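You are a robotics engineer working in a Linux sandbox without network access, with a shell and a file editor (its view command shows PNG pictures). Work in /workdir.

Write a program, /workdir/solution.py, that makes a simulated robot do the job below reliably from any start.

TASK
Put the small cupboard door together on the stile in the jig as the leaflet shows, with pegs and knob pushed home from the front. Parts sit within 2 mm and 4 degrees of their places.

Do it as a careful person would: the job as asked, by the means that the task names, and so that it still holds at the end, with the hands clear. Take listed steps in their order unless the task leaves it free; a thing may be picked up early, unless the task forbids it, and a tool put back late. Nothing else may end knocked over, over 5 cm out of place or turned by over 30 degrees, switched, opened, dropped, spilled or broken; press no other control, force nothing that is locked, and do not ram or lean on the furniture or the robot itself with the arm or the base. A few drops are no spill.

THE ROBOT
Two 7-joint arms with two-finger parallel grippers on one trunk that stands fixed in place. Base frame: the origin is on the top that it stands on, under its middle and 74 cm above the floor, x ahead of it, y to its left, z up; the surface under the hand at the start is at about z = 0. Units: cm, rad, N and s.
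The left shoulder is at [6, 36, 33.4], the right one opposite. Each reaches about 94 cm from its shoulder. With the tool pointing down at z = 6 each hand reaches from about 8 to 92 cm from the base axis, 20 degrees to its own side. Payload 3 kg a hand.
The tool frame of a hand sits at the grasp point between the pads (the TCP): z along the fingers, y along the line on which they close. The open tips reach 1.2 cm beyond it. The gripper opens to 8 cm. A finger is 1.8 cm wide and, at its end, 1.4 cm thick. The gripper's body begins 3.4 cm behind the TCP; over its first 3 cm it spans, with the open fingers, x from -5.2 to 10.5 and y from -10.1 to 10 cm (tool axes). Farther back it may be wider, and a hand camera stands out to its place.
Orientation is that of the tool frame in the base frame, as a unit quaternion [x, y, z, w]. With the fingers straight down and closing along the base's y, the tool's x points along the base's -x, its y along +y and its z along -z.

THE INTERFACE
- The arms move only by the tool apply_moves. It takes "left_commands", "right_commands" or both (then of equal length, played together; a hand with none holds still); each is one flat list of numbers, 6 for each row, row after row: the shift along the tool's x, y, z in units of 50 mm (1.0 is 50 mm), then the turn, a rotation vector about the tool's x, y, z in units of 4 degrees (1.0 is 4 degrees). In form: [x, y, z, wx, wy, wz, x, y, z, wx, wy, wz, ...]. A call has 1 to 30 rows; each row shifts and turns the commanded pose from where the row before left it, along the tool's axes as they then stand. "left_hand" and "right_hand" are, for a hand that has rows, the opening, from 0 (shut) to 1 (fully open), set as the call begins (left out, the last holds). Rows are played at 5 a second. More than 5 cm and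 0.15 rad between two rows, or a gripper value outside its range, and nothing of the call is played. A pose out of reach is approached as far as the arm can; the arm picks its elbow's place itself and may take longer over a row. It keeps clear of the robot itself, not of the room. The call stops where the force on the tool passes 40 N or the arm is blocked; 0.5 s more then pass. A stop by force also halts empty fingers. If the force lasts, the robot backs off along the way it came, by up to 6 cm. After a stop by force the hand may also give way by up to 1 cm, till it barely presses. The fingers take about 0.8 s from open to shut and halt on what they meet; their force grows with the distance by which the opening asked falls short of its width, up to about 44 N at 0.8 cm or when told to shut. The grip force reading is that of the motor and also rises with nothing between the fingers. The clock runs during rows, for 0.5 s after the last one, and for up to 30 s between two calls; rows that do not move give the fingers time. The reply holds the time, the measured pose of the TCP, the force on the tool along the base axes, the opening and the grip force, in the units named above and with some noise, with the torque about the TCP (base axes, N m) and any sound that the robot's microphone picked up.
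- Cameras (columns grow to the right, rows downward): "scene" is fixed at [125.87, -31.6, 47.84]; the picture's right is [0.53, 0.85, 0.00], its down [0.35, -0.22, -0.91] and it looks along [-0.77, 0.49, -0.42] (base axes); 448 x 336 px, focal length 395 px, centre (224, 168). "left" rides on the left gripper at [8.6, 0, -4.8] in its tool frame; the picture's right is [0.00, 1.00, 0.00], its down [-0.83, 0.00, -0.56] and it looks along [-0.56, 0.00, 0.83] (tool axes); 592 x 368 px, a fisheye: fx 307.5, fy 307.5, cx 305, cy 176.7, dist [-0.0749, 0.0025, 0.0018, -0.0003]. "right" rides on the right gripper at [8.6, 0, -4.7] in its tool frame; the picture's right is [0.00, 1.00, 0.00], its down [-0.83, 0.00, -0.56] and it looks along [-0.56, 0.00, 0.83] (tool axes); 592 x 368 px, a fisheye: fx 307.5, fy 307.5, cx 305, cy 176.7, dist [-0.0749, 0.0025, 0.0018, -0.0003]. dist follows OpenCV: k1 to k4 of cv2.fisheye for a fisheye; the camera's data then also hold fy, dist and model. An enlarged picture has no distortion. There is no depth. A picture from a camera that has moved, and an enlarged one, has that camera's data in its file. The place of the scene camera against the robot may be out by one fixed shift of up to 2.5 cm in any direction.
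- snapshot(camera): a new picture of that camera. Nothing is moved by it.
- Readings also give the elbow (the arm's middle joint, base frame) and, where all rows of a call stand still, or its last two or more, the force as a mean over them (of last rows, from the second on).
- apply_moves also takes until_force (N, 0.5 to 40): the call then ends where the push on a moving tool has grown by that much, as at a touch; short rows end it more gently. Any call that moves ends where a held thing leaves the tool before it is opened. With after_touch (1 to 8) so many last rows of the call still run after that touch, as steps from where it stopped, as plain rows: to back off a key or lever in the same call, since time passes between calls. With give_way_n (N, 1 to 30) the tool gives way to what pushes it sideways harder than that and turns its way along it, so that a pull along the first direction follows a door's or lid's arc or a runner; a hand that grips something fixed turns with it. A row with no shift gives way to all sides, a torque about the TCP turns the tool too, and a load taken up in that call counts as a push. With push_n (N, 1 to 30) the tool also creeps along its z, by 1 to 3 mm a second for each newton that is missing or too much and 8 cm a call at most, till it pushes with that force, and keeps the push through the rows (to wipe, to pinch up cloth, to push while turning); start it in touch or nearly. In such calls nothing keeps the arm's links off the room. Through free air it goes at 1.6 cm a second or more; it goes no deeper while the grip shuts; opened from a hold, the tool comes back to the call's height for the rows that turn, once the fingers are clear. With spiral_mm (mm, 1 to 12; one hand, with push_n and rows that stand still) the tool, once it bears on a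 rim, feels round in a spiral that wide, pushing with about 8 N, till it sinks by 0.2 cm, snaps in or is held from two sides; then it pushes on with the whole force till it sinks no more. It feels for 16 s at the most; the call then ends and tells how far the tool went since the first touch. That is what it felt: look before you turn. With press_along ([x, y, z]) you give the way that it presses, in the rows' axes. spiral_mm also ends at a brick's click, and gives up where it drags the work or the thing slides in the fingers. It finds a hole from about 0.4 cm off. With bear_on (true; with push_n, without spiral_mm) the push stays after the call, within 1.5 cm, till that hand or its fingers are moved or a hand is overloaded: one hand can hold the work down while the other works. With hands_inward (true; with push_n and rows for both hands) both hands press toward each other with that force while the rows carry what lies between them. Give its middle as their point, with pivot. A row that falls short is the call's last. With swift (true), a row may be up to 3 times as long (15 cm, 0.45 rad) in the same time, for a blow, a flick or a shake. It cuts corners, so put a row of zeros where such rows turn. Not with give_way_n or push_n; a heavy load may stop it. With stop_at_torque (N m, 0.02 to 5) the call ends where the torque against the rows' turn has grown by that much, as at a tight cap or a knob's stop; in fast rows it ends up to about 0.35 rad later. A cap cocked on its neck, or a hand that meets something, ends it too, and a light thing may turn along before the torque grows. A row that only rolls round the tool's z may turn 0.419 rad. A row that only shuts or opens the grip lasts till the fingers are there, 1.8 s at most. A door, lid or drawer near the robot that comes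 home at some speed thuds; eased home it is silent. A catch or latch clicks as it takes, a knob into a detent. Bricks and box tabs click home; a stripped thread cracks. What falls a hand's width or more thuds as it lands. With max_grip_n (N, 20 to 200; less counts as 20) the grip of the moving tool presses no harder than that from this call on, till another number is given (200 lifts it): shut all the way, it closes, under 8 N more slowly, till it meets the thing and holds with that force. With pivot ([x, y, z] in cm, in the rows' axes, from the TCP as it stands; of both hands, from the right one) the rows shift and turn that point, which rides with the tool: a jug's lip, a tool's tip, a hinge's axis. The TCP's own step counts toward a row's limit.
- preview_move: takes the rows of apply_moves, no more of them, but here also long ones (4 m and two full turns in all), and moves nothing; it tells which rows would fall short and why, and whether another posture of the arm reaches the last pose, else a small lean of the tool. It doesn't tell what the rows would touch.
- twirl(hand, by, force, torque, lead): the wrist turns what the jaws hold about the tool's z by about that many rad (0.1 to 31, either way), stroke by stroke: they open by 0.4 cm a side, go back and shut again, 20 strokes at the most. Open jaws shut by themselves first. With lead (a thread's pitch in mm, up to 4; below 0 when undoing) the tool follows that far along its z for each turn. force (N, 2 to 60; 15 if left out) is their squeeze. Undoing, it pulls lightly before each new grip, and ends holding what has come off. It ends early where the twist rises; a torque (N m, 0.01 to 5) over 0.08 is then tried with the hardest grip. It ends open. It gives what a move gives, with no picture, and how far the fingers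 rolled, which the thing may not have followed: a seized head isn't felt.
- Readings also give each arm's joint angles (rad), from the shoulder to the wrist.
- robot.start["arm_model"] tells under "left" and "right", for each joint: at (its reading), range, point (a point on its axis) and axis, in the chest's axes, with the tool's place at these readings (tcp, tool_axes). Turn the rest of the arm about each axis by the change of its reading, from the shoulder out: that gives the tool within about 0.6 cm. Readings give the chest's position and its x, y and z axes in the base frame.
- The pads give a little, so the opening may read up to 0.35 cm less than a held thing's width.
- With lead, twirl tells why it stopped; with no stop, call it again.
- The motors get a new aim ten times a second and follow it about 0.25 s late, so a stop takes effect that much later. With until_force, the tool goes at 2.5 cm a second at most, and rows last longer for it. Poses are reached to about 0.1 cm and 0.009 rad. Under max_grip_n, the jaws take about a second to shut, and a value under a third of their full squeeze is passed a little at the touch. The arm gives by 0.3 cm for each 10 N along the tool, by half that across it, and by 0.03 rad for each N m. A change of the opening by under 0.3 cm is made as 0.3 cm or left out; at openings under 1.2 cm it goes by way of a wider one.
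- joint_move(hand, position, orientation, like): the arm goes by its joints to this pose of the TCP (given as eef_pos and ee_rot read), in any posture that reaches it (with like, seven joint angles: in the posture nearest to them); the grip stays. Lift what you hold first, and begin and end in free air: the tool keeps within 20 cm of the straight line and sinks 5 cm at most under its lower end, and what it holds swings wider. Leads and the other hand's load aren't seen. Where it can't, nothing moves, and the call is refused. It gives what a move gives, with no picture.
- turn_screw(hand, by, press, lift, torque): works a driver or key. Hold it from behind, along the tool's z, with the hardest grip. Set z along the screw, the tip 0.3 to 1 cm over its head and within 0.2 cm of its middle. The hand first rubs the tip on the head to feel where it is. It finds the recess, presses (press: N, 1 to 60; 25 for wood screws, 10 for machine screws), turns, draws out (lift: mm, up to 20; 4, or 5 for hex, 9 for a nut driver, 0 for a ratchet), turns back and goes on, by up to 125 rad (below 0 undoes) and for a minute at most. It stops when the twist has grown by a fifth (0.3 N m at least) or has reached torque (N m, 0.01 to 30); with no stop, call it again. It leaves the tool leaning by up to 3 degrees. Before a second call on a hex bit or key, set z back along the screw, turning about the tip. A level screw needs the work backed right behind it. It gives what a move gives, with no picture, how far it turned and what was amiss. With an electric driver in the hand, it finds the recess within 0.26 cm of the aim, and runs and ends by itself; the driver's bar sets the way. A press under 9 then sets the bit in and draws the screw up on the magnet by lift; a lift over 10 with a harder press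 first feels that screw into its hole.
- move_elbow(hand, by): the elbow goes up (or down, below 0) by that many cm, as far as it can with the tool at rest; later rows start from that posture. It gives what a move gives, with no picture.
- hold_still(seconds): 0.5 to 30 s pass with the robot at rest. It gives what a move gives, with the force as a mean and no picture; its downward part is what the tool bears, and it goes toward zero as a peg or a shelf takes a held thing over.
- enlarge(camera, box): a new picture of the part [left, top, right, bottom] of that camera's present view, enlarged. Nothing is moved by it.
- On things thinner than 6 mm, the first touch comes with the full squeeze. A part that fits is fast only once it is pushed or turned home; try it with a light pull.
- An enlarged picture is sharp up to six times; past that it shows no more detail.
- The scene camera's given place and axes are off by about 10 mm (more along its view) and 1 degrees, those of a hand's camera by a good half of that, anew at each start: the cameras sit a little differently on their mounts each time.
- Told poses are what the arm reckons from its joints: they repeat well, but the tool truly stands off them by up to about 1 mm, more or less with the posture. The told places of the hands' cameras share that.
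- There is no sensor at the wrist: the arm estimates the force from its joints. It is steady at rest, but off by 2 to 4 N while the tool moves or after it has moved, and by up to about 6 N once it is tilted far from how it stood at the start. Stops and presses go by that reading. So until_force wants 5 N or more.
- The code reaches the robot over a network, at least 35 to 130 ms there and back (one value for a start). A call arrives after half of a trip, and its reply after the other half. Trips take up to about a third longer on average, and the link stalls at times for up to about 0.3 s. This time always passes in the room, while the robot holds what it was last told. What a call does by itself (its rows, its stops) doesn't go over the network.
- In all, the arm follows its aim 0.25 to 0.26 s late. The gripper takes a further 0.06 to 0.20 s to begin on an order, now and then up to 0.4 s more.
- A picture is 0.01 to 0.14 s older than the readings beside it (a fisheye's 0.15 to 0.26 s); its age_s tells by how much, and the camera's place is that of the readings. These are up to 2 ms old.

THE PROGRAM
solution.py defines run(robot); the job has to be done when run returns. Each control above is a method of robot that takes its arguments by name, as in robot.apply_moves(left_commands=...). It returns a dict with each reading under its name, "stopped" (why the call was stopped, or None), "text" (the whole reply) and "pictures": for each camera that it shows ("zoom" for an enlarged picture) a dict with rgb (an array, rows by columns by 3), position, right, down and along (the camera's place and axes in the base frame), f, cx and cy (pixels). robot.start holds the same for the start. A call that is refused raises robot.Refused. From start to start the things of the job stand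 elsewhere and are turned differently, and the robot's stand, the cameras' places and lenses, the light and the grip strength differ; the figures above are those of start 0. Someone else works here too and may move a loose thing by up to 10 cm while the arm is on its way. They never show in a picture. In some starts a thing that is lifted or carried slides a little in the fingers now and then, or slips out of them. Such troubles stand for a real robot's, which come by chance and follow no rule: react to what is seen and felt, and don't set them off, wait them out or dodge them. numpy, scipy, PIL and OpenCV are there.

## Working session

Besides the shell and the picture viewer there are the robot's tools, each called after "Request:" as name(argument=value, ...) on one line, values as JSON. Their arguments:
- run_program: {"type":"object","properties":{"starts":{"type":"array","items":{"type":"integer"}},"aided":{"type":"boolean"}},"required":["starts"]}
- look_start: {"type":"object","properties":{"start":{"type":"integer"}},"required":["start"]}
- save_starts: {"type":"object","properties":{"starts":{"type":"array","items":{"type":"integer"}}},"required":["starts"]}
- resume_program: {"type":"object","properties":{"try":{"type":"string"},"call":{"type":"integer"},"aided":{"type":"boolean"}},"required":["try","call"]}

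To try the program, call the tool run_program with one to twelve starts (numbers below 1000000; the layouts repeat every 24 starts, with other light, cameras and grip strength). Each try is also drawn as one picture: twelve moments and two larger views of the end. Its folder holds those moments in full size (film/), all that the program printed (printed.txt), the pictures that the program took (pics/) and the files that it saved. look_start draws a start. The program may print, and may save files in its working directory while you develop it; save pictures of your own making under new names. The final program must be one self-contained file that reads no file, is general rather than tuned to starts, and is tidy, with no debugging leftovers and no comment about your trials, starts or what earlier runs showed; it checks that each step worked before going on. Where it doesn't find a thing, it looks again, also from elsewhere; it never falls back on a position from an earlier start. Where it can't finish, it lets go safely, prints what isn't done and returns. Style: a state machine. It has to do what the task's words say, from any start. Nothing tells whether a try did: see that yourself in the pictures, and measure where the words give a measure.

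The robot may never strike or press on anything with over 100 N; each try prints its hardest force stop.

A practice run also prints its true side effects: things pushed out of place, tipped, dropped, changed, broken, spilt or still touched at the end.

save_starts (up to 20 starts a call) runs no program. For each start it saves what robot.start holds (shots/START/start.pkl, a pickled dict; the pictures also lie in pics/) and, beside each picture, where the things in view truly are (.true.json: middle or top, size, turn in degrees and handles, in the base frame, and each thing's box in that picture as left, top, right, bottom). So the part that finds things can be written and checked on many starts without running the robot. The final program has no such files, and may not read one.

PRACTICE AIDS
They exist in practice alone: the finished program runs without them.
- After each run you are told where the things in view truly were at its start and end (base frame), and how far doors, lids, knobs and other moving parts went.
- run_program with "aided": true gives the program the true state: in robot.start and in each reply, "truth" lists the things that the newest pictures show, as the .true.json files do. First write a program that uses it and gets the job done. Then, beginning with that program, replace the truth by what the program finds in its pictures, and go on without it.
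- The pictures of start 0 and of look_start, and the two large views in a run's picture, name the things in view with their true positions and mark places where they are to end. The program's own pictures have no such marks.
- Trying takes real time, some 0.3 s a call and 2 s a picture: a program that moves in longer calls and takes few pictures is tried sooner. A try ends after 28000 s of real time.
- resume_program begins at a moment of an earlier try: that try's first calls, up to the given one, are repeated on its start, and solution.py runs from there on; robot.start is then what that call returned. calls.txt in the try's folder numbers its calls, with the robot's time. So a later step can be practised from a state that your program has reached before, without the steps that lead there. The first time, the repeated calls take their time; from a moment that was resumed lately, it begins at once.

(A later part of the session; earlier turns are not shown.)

Request:
run_program(starts=[124,125,126,127,128,129,130,131,132,133,134,144])

```text
start 124: the program ran to its end; ended at 1037 s after 642 calls; force stops 0; side effects: none; picture: runs/062_start124/film.png
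truly, at the start (base frame, cm): knob stile middle [61.9, 29.3, 3.0], turned 135.0 degrees; end rail middle [74.3, 24.9, 2.4], turned -174.0 degrees; middle rail middle [48.7, 10.3, 4.4], turned -120.0 degrees; end rail middle [49.4, 8.8, 2.4], turned 55.0 degrees; cherry door panel middle [33.6, 36.4, 6.5], turned 135.0 degrees; cherry door panel middle [28.3, 31.1, 6.5], turned 135.0 degrees; walnut peg middle [48.9, 42.5, 3.2], turned 135.0 degrees; walnut peg middle [45.7, 45.7, 3.2], turned 135.0 degrees; walnut peg middle [42.5, 48.9, 3.2], turned 135.0 degrees; walnut peg middle [39.4, 52.1, 3.2], turned 135.0 degrees; walnut door knob middle [39.8, 42.6, 3.2], turned 135.0 degrees; hinge stile middle [50.6, 18.0, 6.0], turned 135.0 degrees; door board middle [54.1, 21.6, 3.6], turned 135.0 degrees; cupboard door leaflet middle [25.7, 3.0, 13.3], turned 144.0 degrees
truly, at the end (base frame, cm): knob stile middle [50.5, 18.1, 18.2], turned 135.0 degrees; end rail middle [57.6, 11.0, 12.1], turned 135.0 degrees; middle rail middle [50.5, 18.1, 12.1], turned -45.0 degrees; end rail middle [43.5, 25.1, 12.1], turned -45.0 degrees; cherry door panel middle [54.1, 14.6, 12.1], turned 135.0 degrees; cherry door panel middle [47.0, 21.6, 12.1], turned 135.0 degrees; walnut peg middle [44.0, 25.6, 6.3], turned 136.0 degrees; walnut peg middle [58.1, 11.5, 17.9], turned 134.0 degrees; walnut peg middle [58.1, 11.5, 6.3], turned 136.0 degrees; walnut peg middle [43.9, 25.6, 17.9], turned 138.0 degrees; walnut door knob middle [51.4, 19.0, 17.9], turned 136.0 degrees; folded orange t-shirt middle [44.4, -51.8, 3.1], turned -44.0 degrees
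The door is together.

start 125: the program ran to its end; ended at 1071 s after 670 calls; force stops 0; side effects: none; picture: runs/062_start125/film.png
truly, at the start (base frame, cm): knob stile middle [54.8, 8.1, 3.0], turned 135.0 degrees; end rail middle [40.2, -10.5, 2.4], turned 8.0 degrees; middle rail middle [64.7, -16.0, 5.0], turned -36.0 degrees; end rail middle [47.2, -20.6, 2.4], turned -153.0 degrees; cherry door panel middle [26.5, 15.2, 6.5], turned 135.0 degrees; cherry door panel middle [21.2, 9.9, 6.5], turned 135.0 degrees; walnut peg middle [41.8, 21.3, 3.2], turned 135.0 degrees; walnut peg middle [38.6, 24.5, 3.2], turned 135.0 degrees; walnut peg middle [35.5, 27.7, 3.2], turned 135.0 degrees; walnut peg middle [32.3, 30.9, 3.2], turned 135.0 degrees; walnut door knob middle [32.7, 21.4, 3.2], turned 135.0 degrees; hinge stile middle [43.5, -3.2, 6.0], turned 135.0 degrees; door board middle [47.0, 0.4, 3.6], turned 135.0 degrees; cupboard door leaflet middle [29.3, -30.1, 13.3], turned 129.0 degrees
truly, at the end (base frame, cm): knob stile middle [43.5, -3.2, 18.2], turned 135.0 degrees; end rail middle [36.5, 3.9, 12.1], turned -45.0 degrees; middle rail middle [43.5, -3.2, 12.1], turned 135.0 degrees; end rail middle [50.6, -10.3, 12.1], turned 135.0 degrees; cherry door panel middle [47.1, -6.7, 12.1], turned 135.0 degrees; cherry door panel middle [40.0, 0.4, 12.1], turned 135.0 degrees; walnut peg middle [51.1, -9.8, 17.9], turned 138.0 degrees; walnut peg middle [51.1, -9.8, 6.3], turned 135.0 degrees; walnut peg middle [36.9, 4.4, 6.3], turned 136.0 degrees; walnut peg middle [37.0, 4.4, 17.9], turned 136.0 degrees; walnut door knob middle [44.4, -2.2, 17.8], turned 136.0 degrees; cupboard door leaflet middle [29.3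, -30.1, 13.3], turned 129.0 degrees
The door is together.

start 126: the program ran to its end; ended at 1098 s after 685 calls; force stops 0; side effects: none; picture: runs/062_start126/film.png
truly, at the start (base frame, cm): knob stile middle [54.8, 15.2, 3.0], turned 135.0 degrees; end rail middle [58.1, -4.7, 2.4], turned 1.0 degrees; middle rail middle [78.8, -9.8, 2.4], turned 9.0 degrees; end rail middle [64.9, -1.6, 2.4], turned 36.0 degrees; cherry door panel middle [26.5, 22.3, 6.5], turned 135.0 degrees; cherry door panel middle [21.2, 17.0, 6.5], turned 135.0 degrees; walnut peg middle [41.8, 28.4, 3.2], turned 135.0 degrees; walnut peg middle [38.7, 31.6, 3.2], turned 135.0 degrees; walnut peg middle [35.5, 34.7, 3.2], turned 135.0 degrees; walnut peg middle [32.3, 37.9, 3.2], turned 135.0 degrees; walnut door knob middle [32.7, 28.5, 3.2], turned 135.0 degrees; hinge stile middle [43.5, 3.9, 6.0], turned 135.0 degrees; door board middle [47.0, 7.4, 3.6], turned 135.0 degrees
truly, at the end (base frame, cm): knob stile middle [43.5, 3.9, 18.2], turned 135.0 degrees; end rail middle [36.5, 10.9, 12.1], turned -45.0 degrees; middle rail middle [43.5, 3.9, 12.1], turned -45.0 degrees; end rail middle [50.6, -3.2, 12.1], turned 135.0 degrees; cherry door panel middle [47.1, 0.3, 12.1], turned 135.0 degrees; cherry door panel middle [40.0, 7.4, 12.1], turned 135.0 degrees; walnut peg middle [51.1, -2.7, 17.9], turned 138.0 degrees; walnut peg middle [51.1, -2.7, 6.3], turned 136.0 degrees; walnut peg middle [37.0, 11.4, 6.3], turned 136.0 degrees; walnut peg middle [37.0, 11.5, 17.9], turned 136.0 degrees; walnut door knob middle [44.5, 4.8, 17.8], turned 136.0 degrees
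The door is together.

start 127: the program ran to its end; ended at 1002 s after 620 calls; force stops 0; side effects: none; picture: runs/062_start127/film.png
truly, at the start (base frame, cm): knob stile middle [54.8, 8.1, 3.0], turned 135.0 degrees; end rail middle [67.9, -12.5, 8.3], turned 15.0 degrees; middle rail middle [70.4, -18.3, 2.4], turned 140.0 degrees; end rail middle [63.2, -6.1, 2.4], turned 49.0 degrees; cherry door panel middle [26.5, 15.2, 6.5], turned 135.0 degrees; cherry door panel middle [21.2, 9.9, 6.5], turned 135.0 degrees; walnut peg middle [41.8, 21.3, 3.2], turned 135.0 degrees; walnut peg middle [38.6, 24.5, 3.2], turned 135.0 degrees; walnut peg middle [35.5, 27.7, 3.2], turned 135.0 degrees; walnut peg middle [32.3, 30.9, 3.2], turned 135.0 degrees; walnut door knob middle [32.7, 21.4, 3.2], turned 135.0 degrees; hinge stile middle [43.5, -3.2, 6.0], turned 135.0 degrees; door board middle [47.0, 0.3, 3.6], turned 135.0 degrees
truly, at the end (base frame, cm): knob stile middle [43.5, -3.2, 18.2], turned 135.0 degrees; end rail middle [50.6, -10.3, 12.1], turned 135.0 degrees; middle rail middle [43.5, -3.2, 12.1], turned 135.0 degrees; end rail middle [36.5, 3.9, 12.1], turned -45.0 degrees; cherry door panel middle [47.1, -6.7, 12.1], turned 135.0 degrees; cherry door panel middle [40.0, 0.4, 12.1], turned 135.0 degrees; walnut peg middle [51.1, -9.8, 6.3], turned 136.0 degrees; walnut peg middle [36.9, 4.4, 6.3], turned 136.0 degrees; walnut peg middle [51.1, -9.8, 17.9], turned 134.0 degrees; walnut peg middle [37.0, 4.4, 17.9], turned 136.0 degrees; walnut door knob middle [44.4, -2.2, 17.8], turned 136.0 degrees
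The door is together.

start 128: the program ran to its end; ended at 1056 s after 661 calls; force stops 1, the hardest at 40 N; side effects: none; picture: runs/062_start128/film.png
truly, at the start (base frame, cm): knob stile middle [51.3, 4.6, 3.0], turned 135.0 degrees; end rail middle [59.0, -24.4, 2.4], turned -140.0 degrees; middle rail middle [41.0, -19.0, 2.4], turned 17.0 degrees; end rail middle [70.9, -10.6, 2.4], turned -118.0 degrees; cherry door panel middle [23.0, 11.7, 6.5], turned 135.0 degrees; cherry door panel middle [17.7, 6.4, 6.5], turned 135.0 degrees; walnut peg middle [38.3, 17.8, 3.2], turned 135.0 degrees; walnut peg middle [35.1, 21.0, 3.2], turned 135.0 degrees; walnut peg middle [31.9, 24.1, 3.2], turned 135.0 degrees; walnut peg middle [28.7, 27.3, 3.2], turned 135.0 degrees; walnut door knob middle [29.2, 17.9, 3.2], turned 135.0 degrees; hinge stile middle [40.0, -6.7, 6.0], turned 135.0 degrees; door board middle [43.5, -3.2, 3.6], turned 135.0 degrees; cupboard door leaflet middle [20.2, -21.9, 13.3], turned 136.0 degrees
truly, at the end (base frame, cm): knob stile middle [40.0, -6.7, 18.2], turned 135.0 degrees; end rail middle [32.9, 0.4, 12.1], turned -45.0 degrees; middle rail middle [40.0, -6.7, 12.1], turned -45.0 degrees; end rail middle [47.0, -13.8, 12.1], turned 135.0 degrees; cherry door panel middle [43.5, -10.2, 12.1], turned -45.0 degrees; cherry door panel middle [36.4, -3.2, 12.1], turned -45.0 degrees; walnut peg middle [47.5, -13.3, 6.3], turned 136.0 degrees; walnut peg middle [33.4, 0.9, 6.3], turned 136.0 degrees; walnut peg middle [47.5, -13.2, 17.9], turned 139.0 degrees; walnut peg middle [33.4, 0.9, 17.9], turned 136.0 degrees; walnut door knob middle [40.9, -5.8, 17.9], turned 136.0 degrees
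The door is together.

start 129: the program ran to its end; ended at 1270 s after 744 calls; force stops 0; side effects: none; picture: runs/062_start129/film.png
truly, at the start (base frame, cm): knob stile middle [54.8, 8.1, 3.0], turned 135.0 degrees; end rail middle [49.9, -23.5, 2.4], turned 9.0 degrees; middle rail middle [40.9, -11.7, 2.4], turned 43.0 degrees; end rail middle [72.0, -21.2, 2.4], turned -75.0 degrees; cherry door panel middle [26.5, 15.2, 6.5], turned 135.0 degrees; cherry door panel middle [21.2, 9.9, 6.5], turned 135.0 degrees; walnut peg middle [41.8, 21.3, 3.2], turned 135.0 degrees; walnut peg middle [38.6, 24.5, 3.2], turned 135.0 degrees; walnut peg middle [35.5, 27.7, 3.2], turned 135.0 degrees; walnut peg middle [32.3, 30.9, 3.2], turned 135.0 degrees; walnut door knob middle [32.7, 21.4, 3.2], turned 135.0 degrees; hinge stile middle [43.5, -3.2, 6.0], turned 135.0 degrees; door board middle [47.0, 0.3, 3.6], turned 135.0 degrees; cupboard door leaflet middle [26.9, -29.9, 13.3], turned 137.0 degrees
truly, at the end (base frame, cm): knob stile middle [43.5, -3.1, 18.2], turned 135.0 degrees; end rail middle [50.6, -10.2, 12.1], turned 135.0 degrees; middle rail middle [43.5, -3.2, 12.1], turned -45.0 degrees; end rail middle [36.4, 3.9, 12.1], turned -45.0 degrees; cherry door panel middle [47.0, -6.7, 12.1], turned 135.0 degrees; cherry door panel middle [39.9, 0.4, 12.1], turned -45.0 degrees; walnut peg middle [51.1, -9.8, 6.3], turned 136.0 degrees; walnut peg middle [51.1, -9.7, 17.9], turned 136.0 degrees; walnut peg middle [36.9, 4.4, 6.3], turned 136.0 degrees; walnut peg middle [36.9, 4.5, 17.9], turned 136.0 degrees; walnut door knob middle [44.4, -2.2, 17.8], turned 136.0 degrees; cupboard door leaflet middle [26.9,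 -29.9, 13.3], turned 137.0 degrees
The door is together.

start 130: the program ran to its end; ended at 952 s after 616 calls; force stops 0; side effects: none; picture: runs/062_start130/film.png
truly, at the start (base frame, cm): knob stile middle [54.8, 8.1, 3.0], turned 135.0 degrees; end rail middle [74.2, -16.8, 2.4], turned -66.0 degrees; middle rail middle [60.4, -6.9, 2.4], turned 65.0 degrees; end rail middle [81.2, -10.3, 2.4], turned -121.0 degrees; cherry door panel middle [26.5, 15.2, 6.5], turned 135.0 degrees; cherry door panel middle [21.2, 9.9, 6.5], turned 135.0 degrees; walnut peg middle [41.8, 21.3, 3.2], turned 135.0 degrees; walnut peg middle [38.6, 24.5, 3.2], turned 135.0 degrees; walnut peg middle [35.5, 27.7, 3.2], turned 135.0 degrees; walnut peg middle [32.3, 30.9, 3.2], turned 135.0 degrees; walnut door knob middle [32.7, 21.4, 3.2], turned 135.0 degrees; hinge stile middle [43.5, -3.2, 6.0], turned 135.0 degrees; door board middle [47.0, 0.3, 3.6], turned 135.0 degrees
truly, at the end (base frame, cm): knob stile middle [43.5, -3.2, 18.2], turned 135.0 degrees; end rail middle [36.5, 3.9, 12.1], turned -45.0 degrees; middle rail middle [43.5, -3.2, 12.1], turned -45.0 degrees; end rail middle [50.6, -10.3, 12.1], turned 135.0 degrees; cherry door panel middle [47.1, -6.7, 12.1], turned 135.0 degrees; cherry door panel middle [40.0, 0.3, 12.1], turned 135.0 degrees; walnut peg middle [51.1, -9.8, 6.3], turned 136.0 degrees; walnut peg middle [36.9, 4.4, 6.3], turned 136.0 degrees; walnut peg middle [51.1, -9.7, 17.9], turned 136.0 degrees; walnut peg middle [36.9, 4.4, 17.9], turned 138.0 degrees; walnut door knob middle [44.5, -2.3, 17.8], turned 136.0 degrees
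The door is together.

start 131: the program ran to its end; ended at 1088 s after 652 calls; force stops 0; side effects: none; picture: runs/062_start131/film.png
truly, at the start (base frame, cm): knob stile middle [61.9, 29.3, 3.0], turned 135.0 degrees; end rail middle [47.7, 12.2, 2.4], turned -125.0 degrees; middle rail middle [74.5, 9.9, 8.3], turned 167.0 degrees; end rail middle [68.4, 16.9, 2.4], turned 55.0 degrees; cherry door panel middle [33.6, 36.4, 6.5], turned 135.0 degrees; cherry door panel middle [28.3, 31.1, 6.5], turned 135.0 degrees; walnut peg middle [48.9, 42.5, 3.2], turned 135.0 degrees; walnut peg middle [45.7, 45.7, 3.2], turned 135.0 degrees; walnut peg middle [42.5, 48.9, 3.2], turned 135.0 degrees; walnut peg middle [39.4, 52.1, 3.2], turned 135.0 degrees; walnut door knob middle [39.8, 42.6, 3.2], turned 135.0 degrees; hinge stile middle [50.6, 18.0, 6.0], turned 135.0 degrees; door board middle [54.1, 21.6, 3.6], turned 135.0 degrees; cupboard door leaflet middle [26.7, 1.9, 13.3], turned 129.0 degrees
truly, at the end (base frame, cm): knob stile middle [50.8, 18.5, 18.2], turned 134.0 degrees; end rail middle [57.8, 11.3, 12.1], turned 134.0 degrees; middle rail middle [50.8, 18.5, 12.1], turned 134.0 degrees; end rail middle [43.8, 25.6, 12.1], turned -46.0 degrees; cherry door panel middle [54.3, 14.9, 12.1], turned 134.0 degrees; cherry door panel middle [47.3, 22.1, 12.1], turned 134.0 degrees; walnut peg middle [58.2, 11.8, 6.3], turned 135.0 degrees; walnut peg middle [58.3, 11.9, 17.9], turned 139.0 degrees; walnut peg middle [44.3, 26.1, 6.3], turned 135.0 degrees; walnut peg middle [44.3, 26.1, 17.9], turned 135.0 degrees; walnut door knob middle [51.7, 19.4, 17.9], turned 134.0 degrees; folded orange t-shirt middle [44.4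, -51.8, 3.1], turned -44.0 degrees
The door is together.

start 132: the program ran to its end; ended at 935 s after 596 calls; force stops 0; side effects: none; picture: runs/062_start132/film.png
truly, at the start (base frame, cm): knob stile middle [54.8, 15.2, 3.0], turned 135.0 degrees; end rail middle [70.2, 3.5, 2.4], turned 95.0 degrees; middle rail middle [72.8, -2.3, 5.0], turned 151.0 degrees; end rail middle [55.9, -20.7, 2.4], turned 79.0 degrees; cherry door panel middle [26.5, 22.3, 6.5], turned 135.0 degrees; cherry door panel middle [21.2, 17.0, 6.5], turned 135.0 degrees; walnut peg middle [41.8, 28.4, 3.2], turned 135.0 degrees; walnut peg middle [38.7, 31.6, 3.2], turned 135.0 degrees; walnut peg middle [35.5, 34.7, 3.2], turned 135.0 degrees; walnut peg middle [32.3, 37.9, 3.2], turned 135.0 degrees; walnut door knob middle [32.7, 28.5, 3.2], turned 135.0 degrees; hinge stile middle [43.5, 3.9, 6.0], turned 135.0 degrees; door board middle [47.0, 7.4, 3.6], turned 135.0 degrees; cupboard door leaflet middle [24.7, -24.8, 13.3], turned 126.0 degrees
truly, at the end (base frame, cm): knob stile middle [43.5, 3.9, 18.2], turned 135.0 degrees; end rail middle [36.4, 10.9, 12.1], turned -45.0 degrees; middle rail middle [43.4, 3.9, 12.1], turned -45.0 degrees; end rail middle [50.5, -3.2, 12.1], turned 135.0 degrees; cherry door panel middle [47.0, 0.3, 12.1], turned 135.0 degrees; cherry door panel middle [39.9, 7.4, 12.1], turned 135.0 degrees; walnut peg middle [36.9, 11.4, 6.3], turned 136.0 degrees; walnut peg middle [51.0, -2.7, 17.9], turned 136.0 degrees; walnut peg middle [51.1, -2.7, 6.3], turned 136.0 degrees; walnut peg middle [36.9, 11.4, 17.9], turned 135.0 degrees; walnut door knob middle [44.4, 4.8, 17.8], turned 136.0 degrees
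The door is together.

start 133: the program ran to its end; ended at 970 s after 623 calls; force stops 0; side effects: none; picture: runs/062_start133/film.png
truly, at the start (base frame, cm): knob stile middle [54.8, 15.2, 3.0], turned 135.0 degrees; end rail middle [38.7, -8.0, 2.4], turned 15.0 degrees; middle rail middle [68.7, -19.1, 2.4], turned 74.0 degrees; end rail middle [70.9, 7.0, 8.3], turned -91.0 degrees; cherry door panel middle [26.5, 22.3, 6.5], turned 135.0 degrees; cherry door panel middle [21.2, 17.0, 6.5], turned 135.0 degrees; walnut peg middle [41.8, 28.4, 3.2], turned 135.0 degrees; walnut peg middle [38.7, 31.6, 3.2], turned 135.0 degrees; walnut peg middle [35.5, 34.7, 3.2], turned 135.0 degrees; walnut peg middle [32.3, 37.9, 3.2], turned 135.0 degrees; walnut door knob middle [32.7, 28.5, 3.2], turned 135.0 degrees; hinge stile middle [43.5, 3.9, 6.0], turned 135.0 degrees; door board middle [47.0, 7.4, 3.6], turned 135.0 degrees; cupboard door leaflet middle [27.4, -24.9, 13.3], turned 123.0 degrees
truly, at the end (base frame, cm): knob stile middle [43.5, 3.8, 18.2], turned 135.0 degrees; end rail middle [36.4, 10.9, 12.1], turned -45.0 degrees; middle rail middle [43.5, 3.8, 12.1], turned 135.0 degrees; end rail middle [50.5, -3.2, 12.1], turned 135.0 degrees; cherry door panel middle [47.0, 0.3, 12.1], turned 135.0 degrees; cherry door panel middle [39.9, 7.4, 12.1], turned 135.0 degrees; walnut peg middle [51.0, -2.8, 6.3], turned 136.0 degrees; walnut peg middle [51.0, -2.8, 17.9], turned 136.0 degrees; walnut peg middle [36.9, 11.4, 6.3], turned 136.0 degrees; walnut peg middle [36.9, 11.4, 17.9], turned 136.0 degrees; walnut door knob middle [44.4, 4.7, 17.8], turned 135.0 degrees
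The door is together.

start 134: the program ran to its end; ended at 1238 s after 762 calls; force stops 0; side effects: none; picture: runs/062_start134/film.png
truly, at the start (base frame, cm): knob stile middle [54.8, 15.2, 3.0], turned 135.0 degrees; end rail middle [66.3, 12.1, 2.4], turned 31.0 degrees; middle rail middle [52.7, -18.5, 2.4], turned -121.0 degrees; end rail middle [33.8, -2.3, 2.4], turned -121.0 degrees; cherry door panel middle [26.5, 22.3, 6.5], turned 135.0 degrees; cherry door panel middle [21.2, 17.0, 6.5], turned 135.0 degrees; walnut peg middle [41.8, 28.4, 3.2], turned 135.0 degrees; walnut peg middle [38.7, 31.6, 3.2], turned 135.0 degrees; walnut peg middle [35.5, 34.7, 3.2], turned 135.0 degrees; walnut peg middle [32.3, 37.9, 3.2], turned 135.0 degrees; walnut door knob middle [32.7, 28.5, 3.2], turned 135.0 degrees; hinge stile middle [43.5, 3.9, 6.0], turned 135.0 degrees; door board middle [47.0, 7.4, 3.6], turned 135.0 degrees
truly, at the end (base frame, cm): knob stile middle [43.5, 3.9, 18.2], turned 135.0 degrees; end rail middle [36.4, 11.0, 12.1], turned -45.0 degrees; middle rail middle [43.5, 3.9, 12.1], turned 135.0 degrees; end rail middle [50.5, -3.2, 12.1], turned 135.0 degrees; cherry door panel middle [47.0, 0.4, 12.1], turned 135.0 degrees; cherry door panel middle [39.9, 7.5, 12.1], turned 135.0 degrees; walnut peg middle [36.9, 11.4, 6.3], turned 136.0 degrees; walnut peg middle [51.1, -2.7, 6.3], turned 136.0 degrees; walnut peg middle [51.1, -2.6, 17.9], turned 136.0 degrees; walnut peg middle [36.9, 11.5, 17.9], turned 138.0 degrees; walnut door knob middle [44.4, 4.8, 17.8], turned 136.0 degrees
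The door is together.

start 144: the program ran to its end; ended at 1002 s after 625 calls; force stops 0; side effects: none; picture: runs/062_start144/film.png
truly, at the start (base frame, cm): knob stile middle [58.3, 11.7, 3.0], turned 135.0 degrees; end rail middle [83.5, -5.2, 2.4], turned -178.0 degrees; middle rail middle [78.7, -0.8, 8.3], turned -57.0 degrees; end rail middle [49.4, -10.2, 2.4], turned -151.0 degrees; cherry door panel middle [30.1, 18.7, 6.5], turned 135.0 degrees; cherry door panel middle [24.8, 13.4, 6.5], turned 135.0 degrees; walnut peg middle [45.4, 24.8, 3.2], turned 135.0 degrees; walnut peg middle [42.2, 28.0, 3.2], turned 135.0 degrees; walnut peg middle [39.0, 31.2, 3.2], turned 135.0 degrees; walnut peg middle [35.8, 34.4, 3.2], turned 135.0 degrees; walnut door knob middle [36.2, 24.9, 3.2], turned 135.0 degrees; hinge stile middle [47.0, 0.3, 6.0], turned 135.0 degrees; door board middle [50.6, 3.9, 3.6], turned 135.0 degrees; cupboard door leaflet middle [27.8, -17.7, 13.3], turned 127.0 degrees
truly, at the end (base frame, cm): knob stile middle [47.0, 0.4, 18.2], turned 135.0 degrees; end rail middle [54.1, -6.7, 12.1], turned 135.0 degrees; middle rail middle [47.0, 0.4, 12.1], turned -45.0 degrees; end rail middle [39.9, 7.5, 12.1], turned -45.0 degrees; cherry door panel middle [43.5, 3.9, 12.1], turned 135.0 degrees; cherry door panel middle [50.5, -3.1, 12.1], turned 135.0 degrees; walnut peg middle [54.6, -6.2, 17.9], turned 136.0 degrees; walnut peg middle [54.6, -6.2, 6.3], turned 136.0 degrees; walnut peg middle [40.4, 8.0, 17.9], turned 136.0 degrees; walnut peg middle [40.4, 7.9, 6.3], turned 136.0 degrees; walnut door knob middle [47.9, 1.3, 17.8], turned 135.0 degrees
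The door is together.
```

View /workdir/runs/062_start144/film.png

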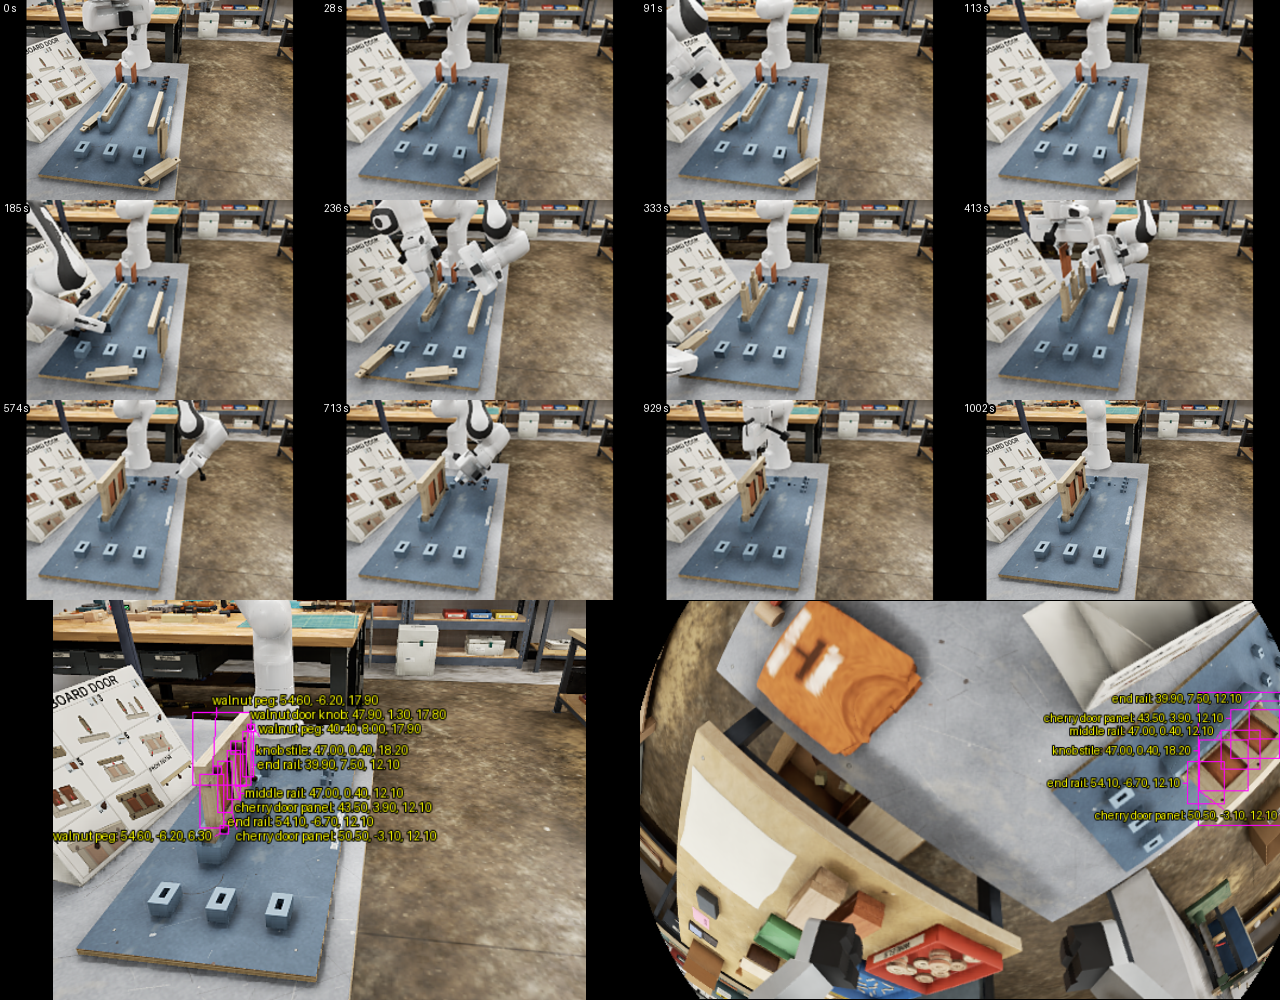

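View /workdir/runs/062_start131/film.png

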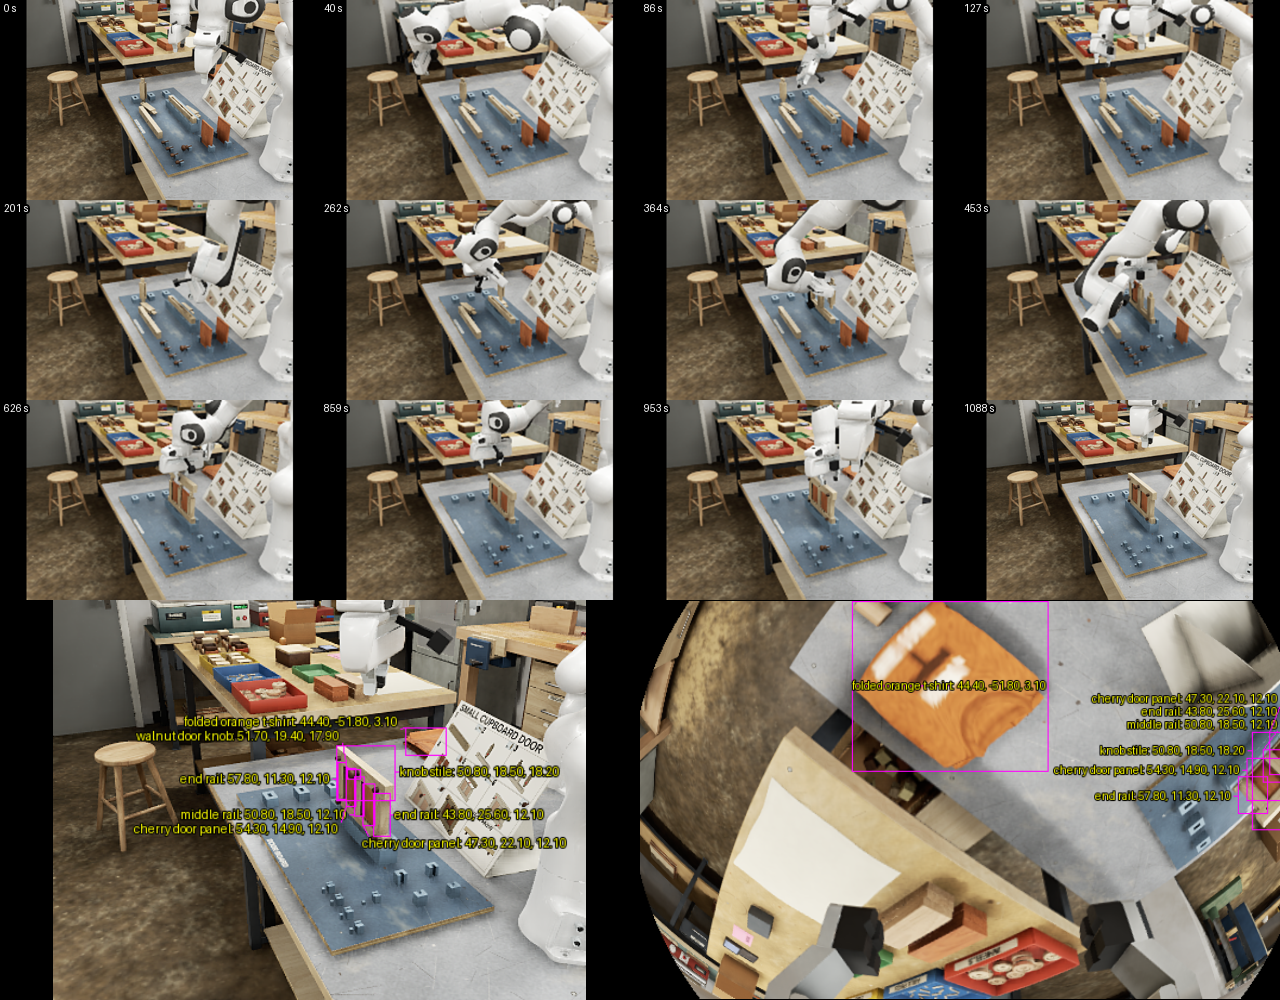

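```bash
cd /workdir; cmp solution.py runs/062_start144/solution.py && echo "solution.py is the tested file"; awk '{print $4}' runs/062_start128/calls.txt | sort | uniq -c; grep -ciE 'stop|left the|thud' runs/062_start*/calls.txt; head -3 runs/062_start128/calls.txt; python3 - <<'E'
import cv2,glob,numpy as np
ims=[]
for d in sorted(glob.glob('/workdir/runs/062_start*')):
    im=cv2.imread(sorted(glob.glob(d+'/film/*'))[-1]); im=cv2.resize(im,(448,336)); cv2.putText(im,d.split('start')[1],(5,22),0,.8,(0,0,255),2); ims.append(im)
cv2.imwrite('/workdir/dev/ends062.png',np.vstack([np.hstack(ims[k:k+4]) for k in (0,4,8)]))
print(sorted(glob.glob(d+'/film/*')))
E
```

```text
solution.py is the tested file
    186 apply_moves
    231 enlarge
    102 hold_still
    133 joint_move
runs/062_start124/calls.txt:0
runs/062_start125/calls.txt:0
runs/062_start126/calls.txt:0
runs/062_start127/calls.txt:0
runs/062_start128/calls.txt:0
runs/062_start129/calls.txt:0
runs/062_start130/calls.txt:0
runs/062_start131/calls.txt:0
runs/062_start132/calls.txt:0
runs/062_start133/calls.txt:0
runs/062_start134/calls.txt:0
runs/062_start144/calls.txt:0
1 3.2 s joint_move
2 4.4 s hold_still
3 4.5 s enlarge
['/workdir/runs/062_start144/film/00_0s.png', '/workdir/runs/062_start144/film/01_28s.png', '/workdir/runs/062_start144/film/02_91s.png', '/workdir/runs/062_start144/film/03_113s.png', '/workdir/runs/062_start144/film/04_185s.png', '/workdir/runs/062_start144/film/05_236s.png', '/workdir/runs/062_start144/film/06_333s.png', '/workdir/runs/062_start144/film/07_413s.png', '/workdir/runs/062_start144/film/08_574s.png', '/workdir/runs/062_start144/film/09_713s.png', '/workdir/runs/062_start144/film/10_929s.png', '/workdir/runs/062_start144/film/11_1002s.png']
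```

View /workdir/dev/ends062.png

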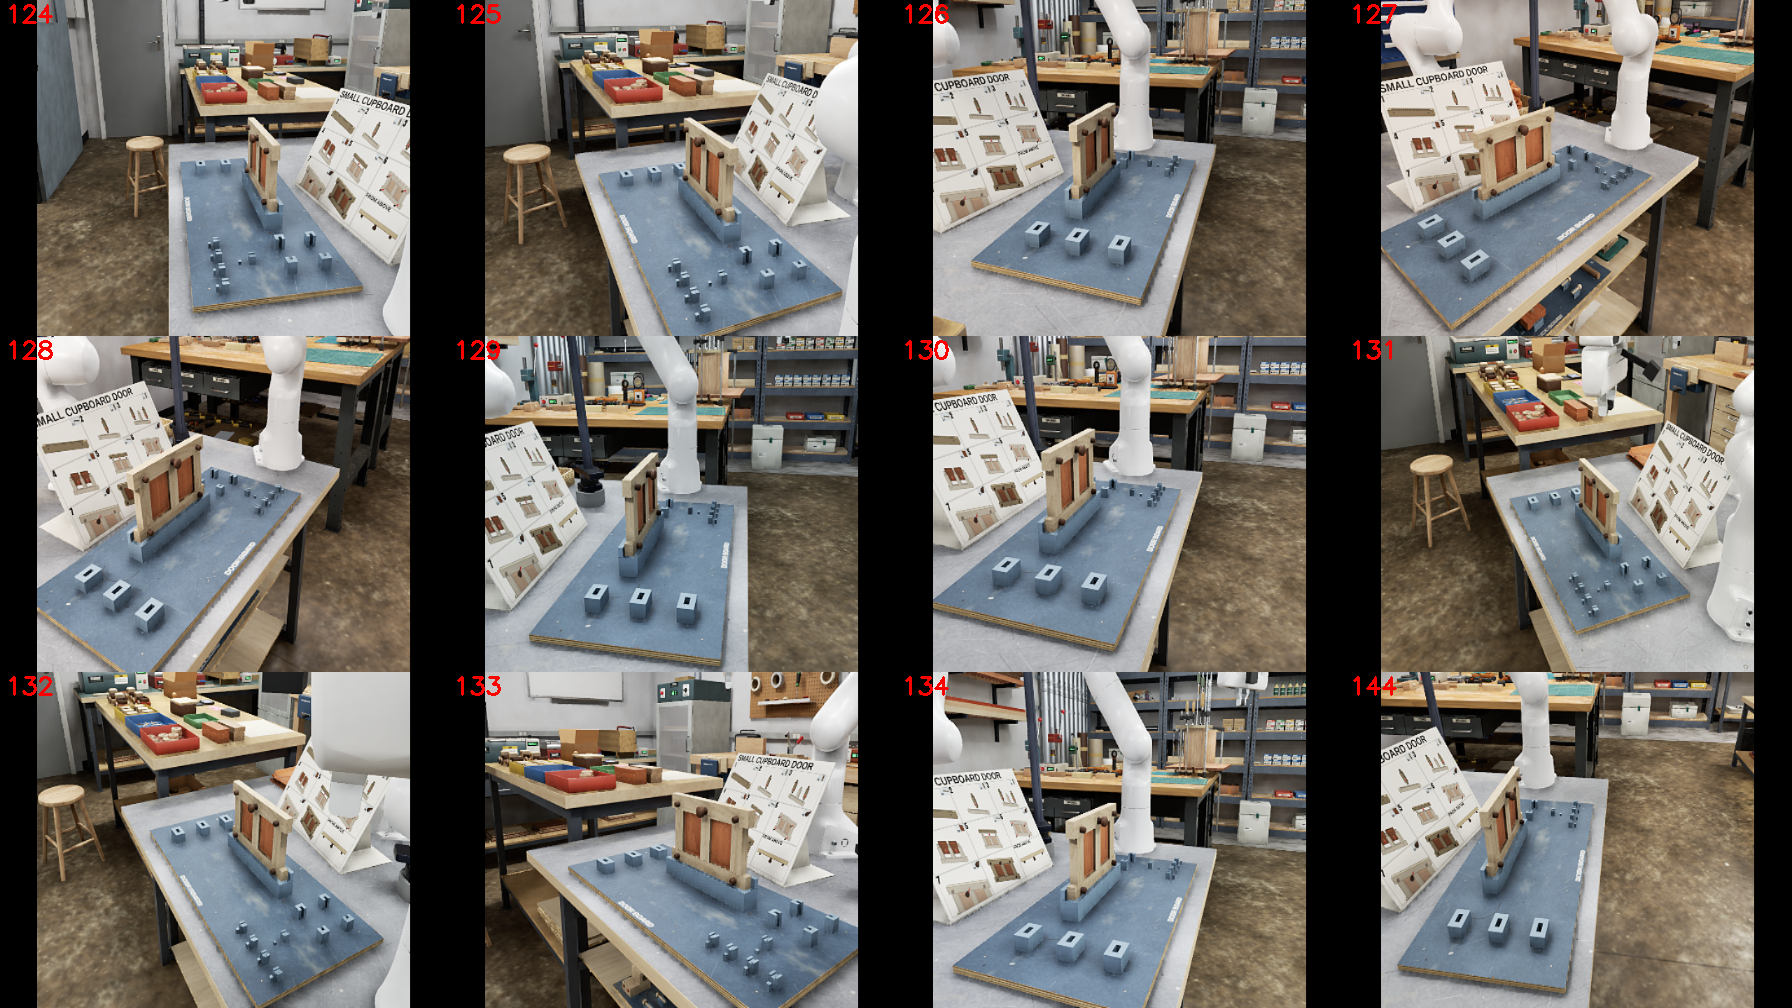

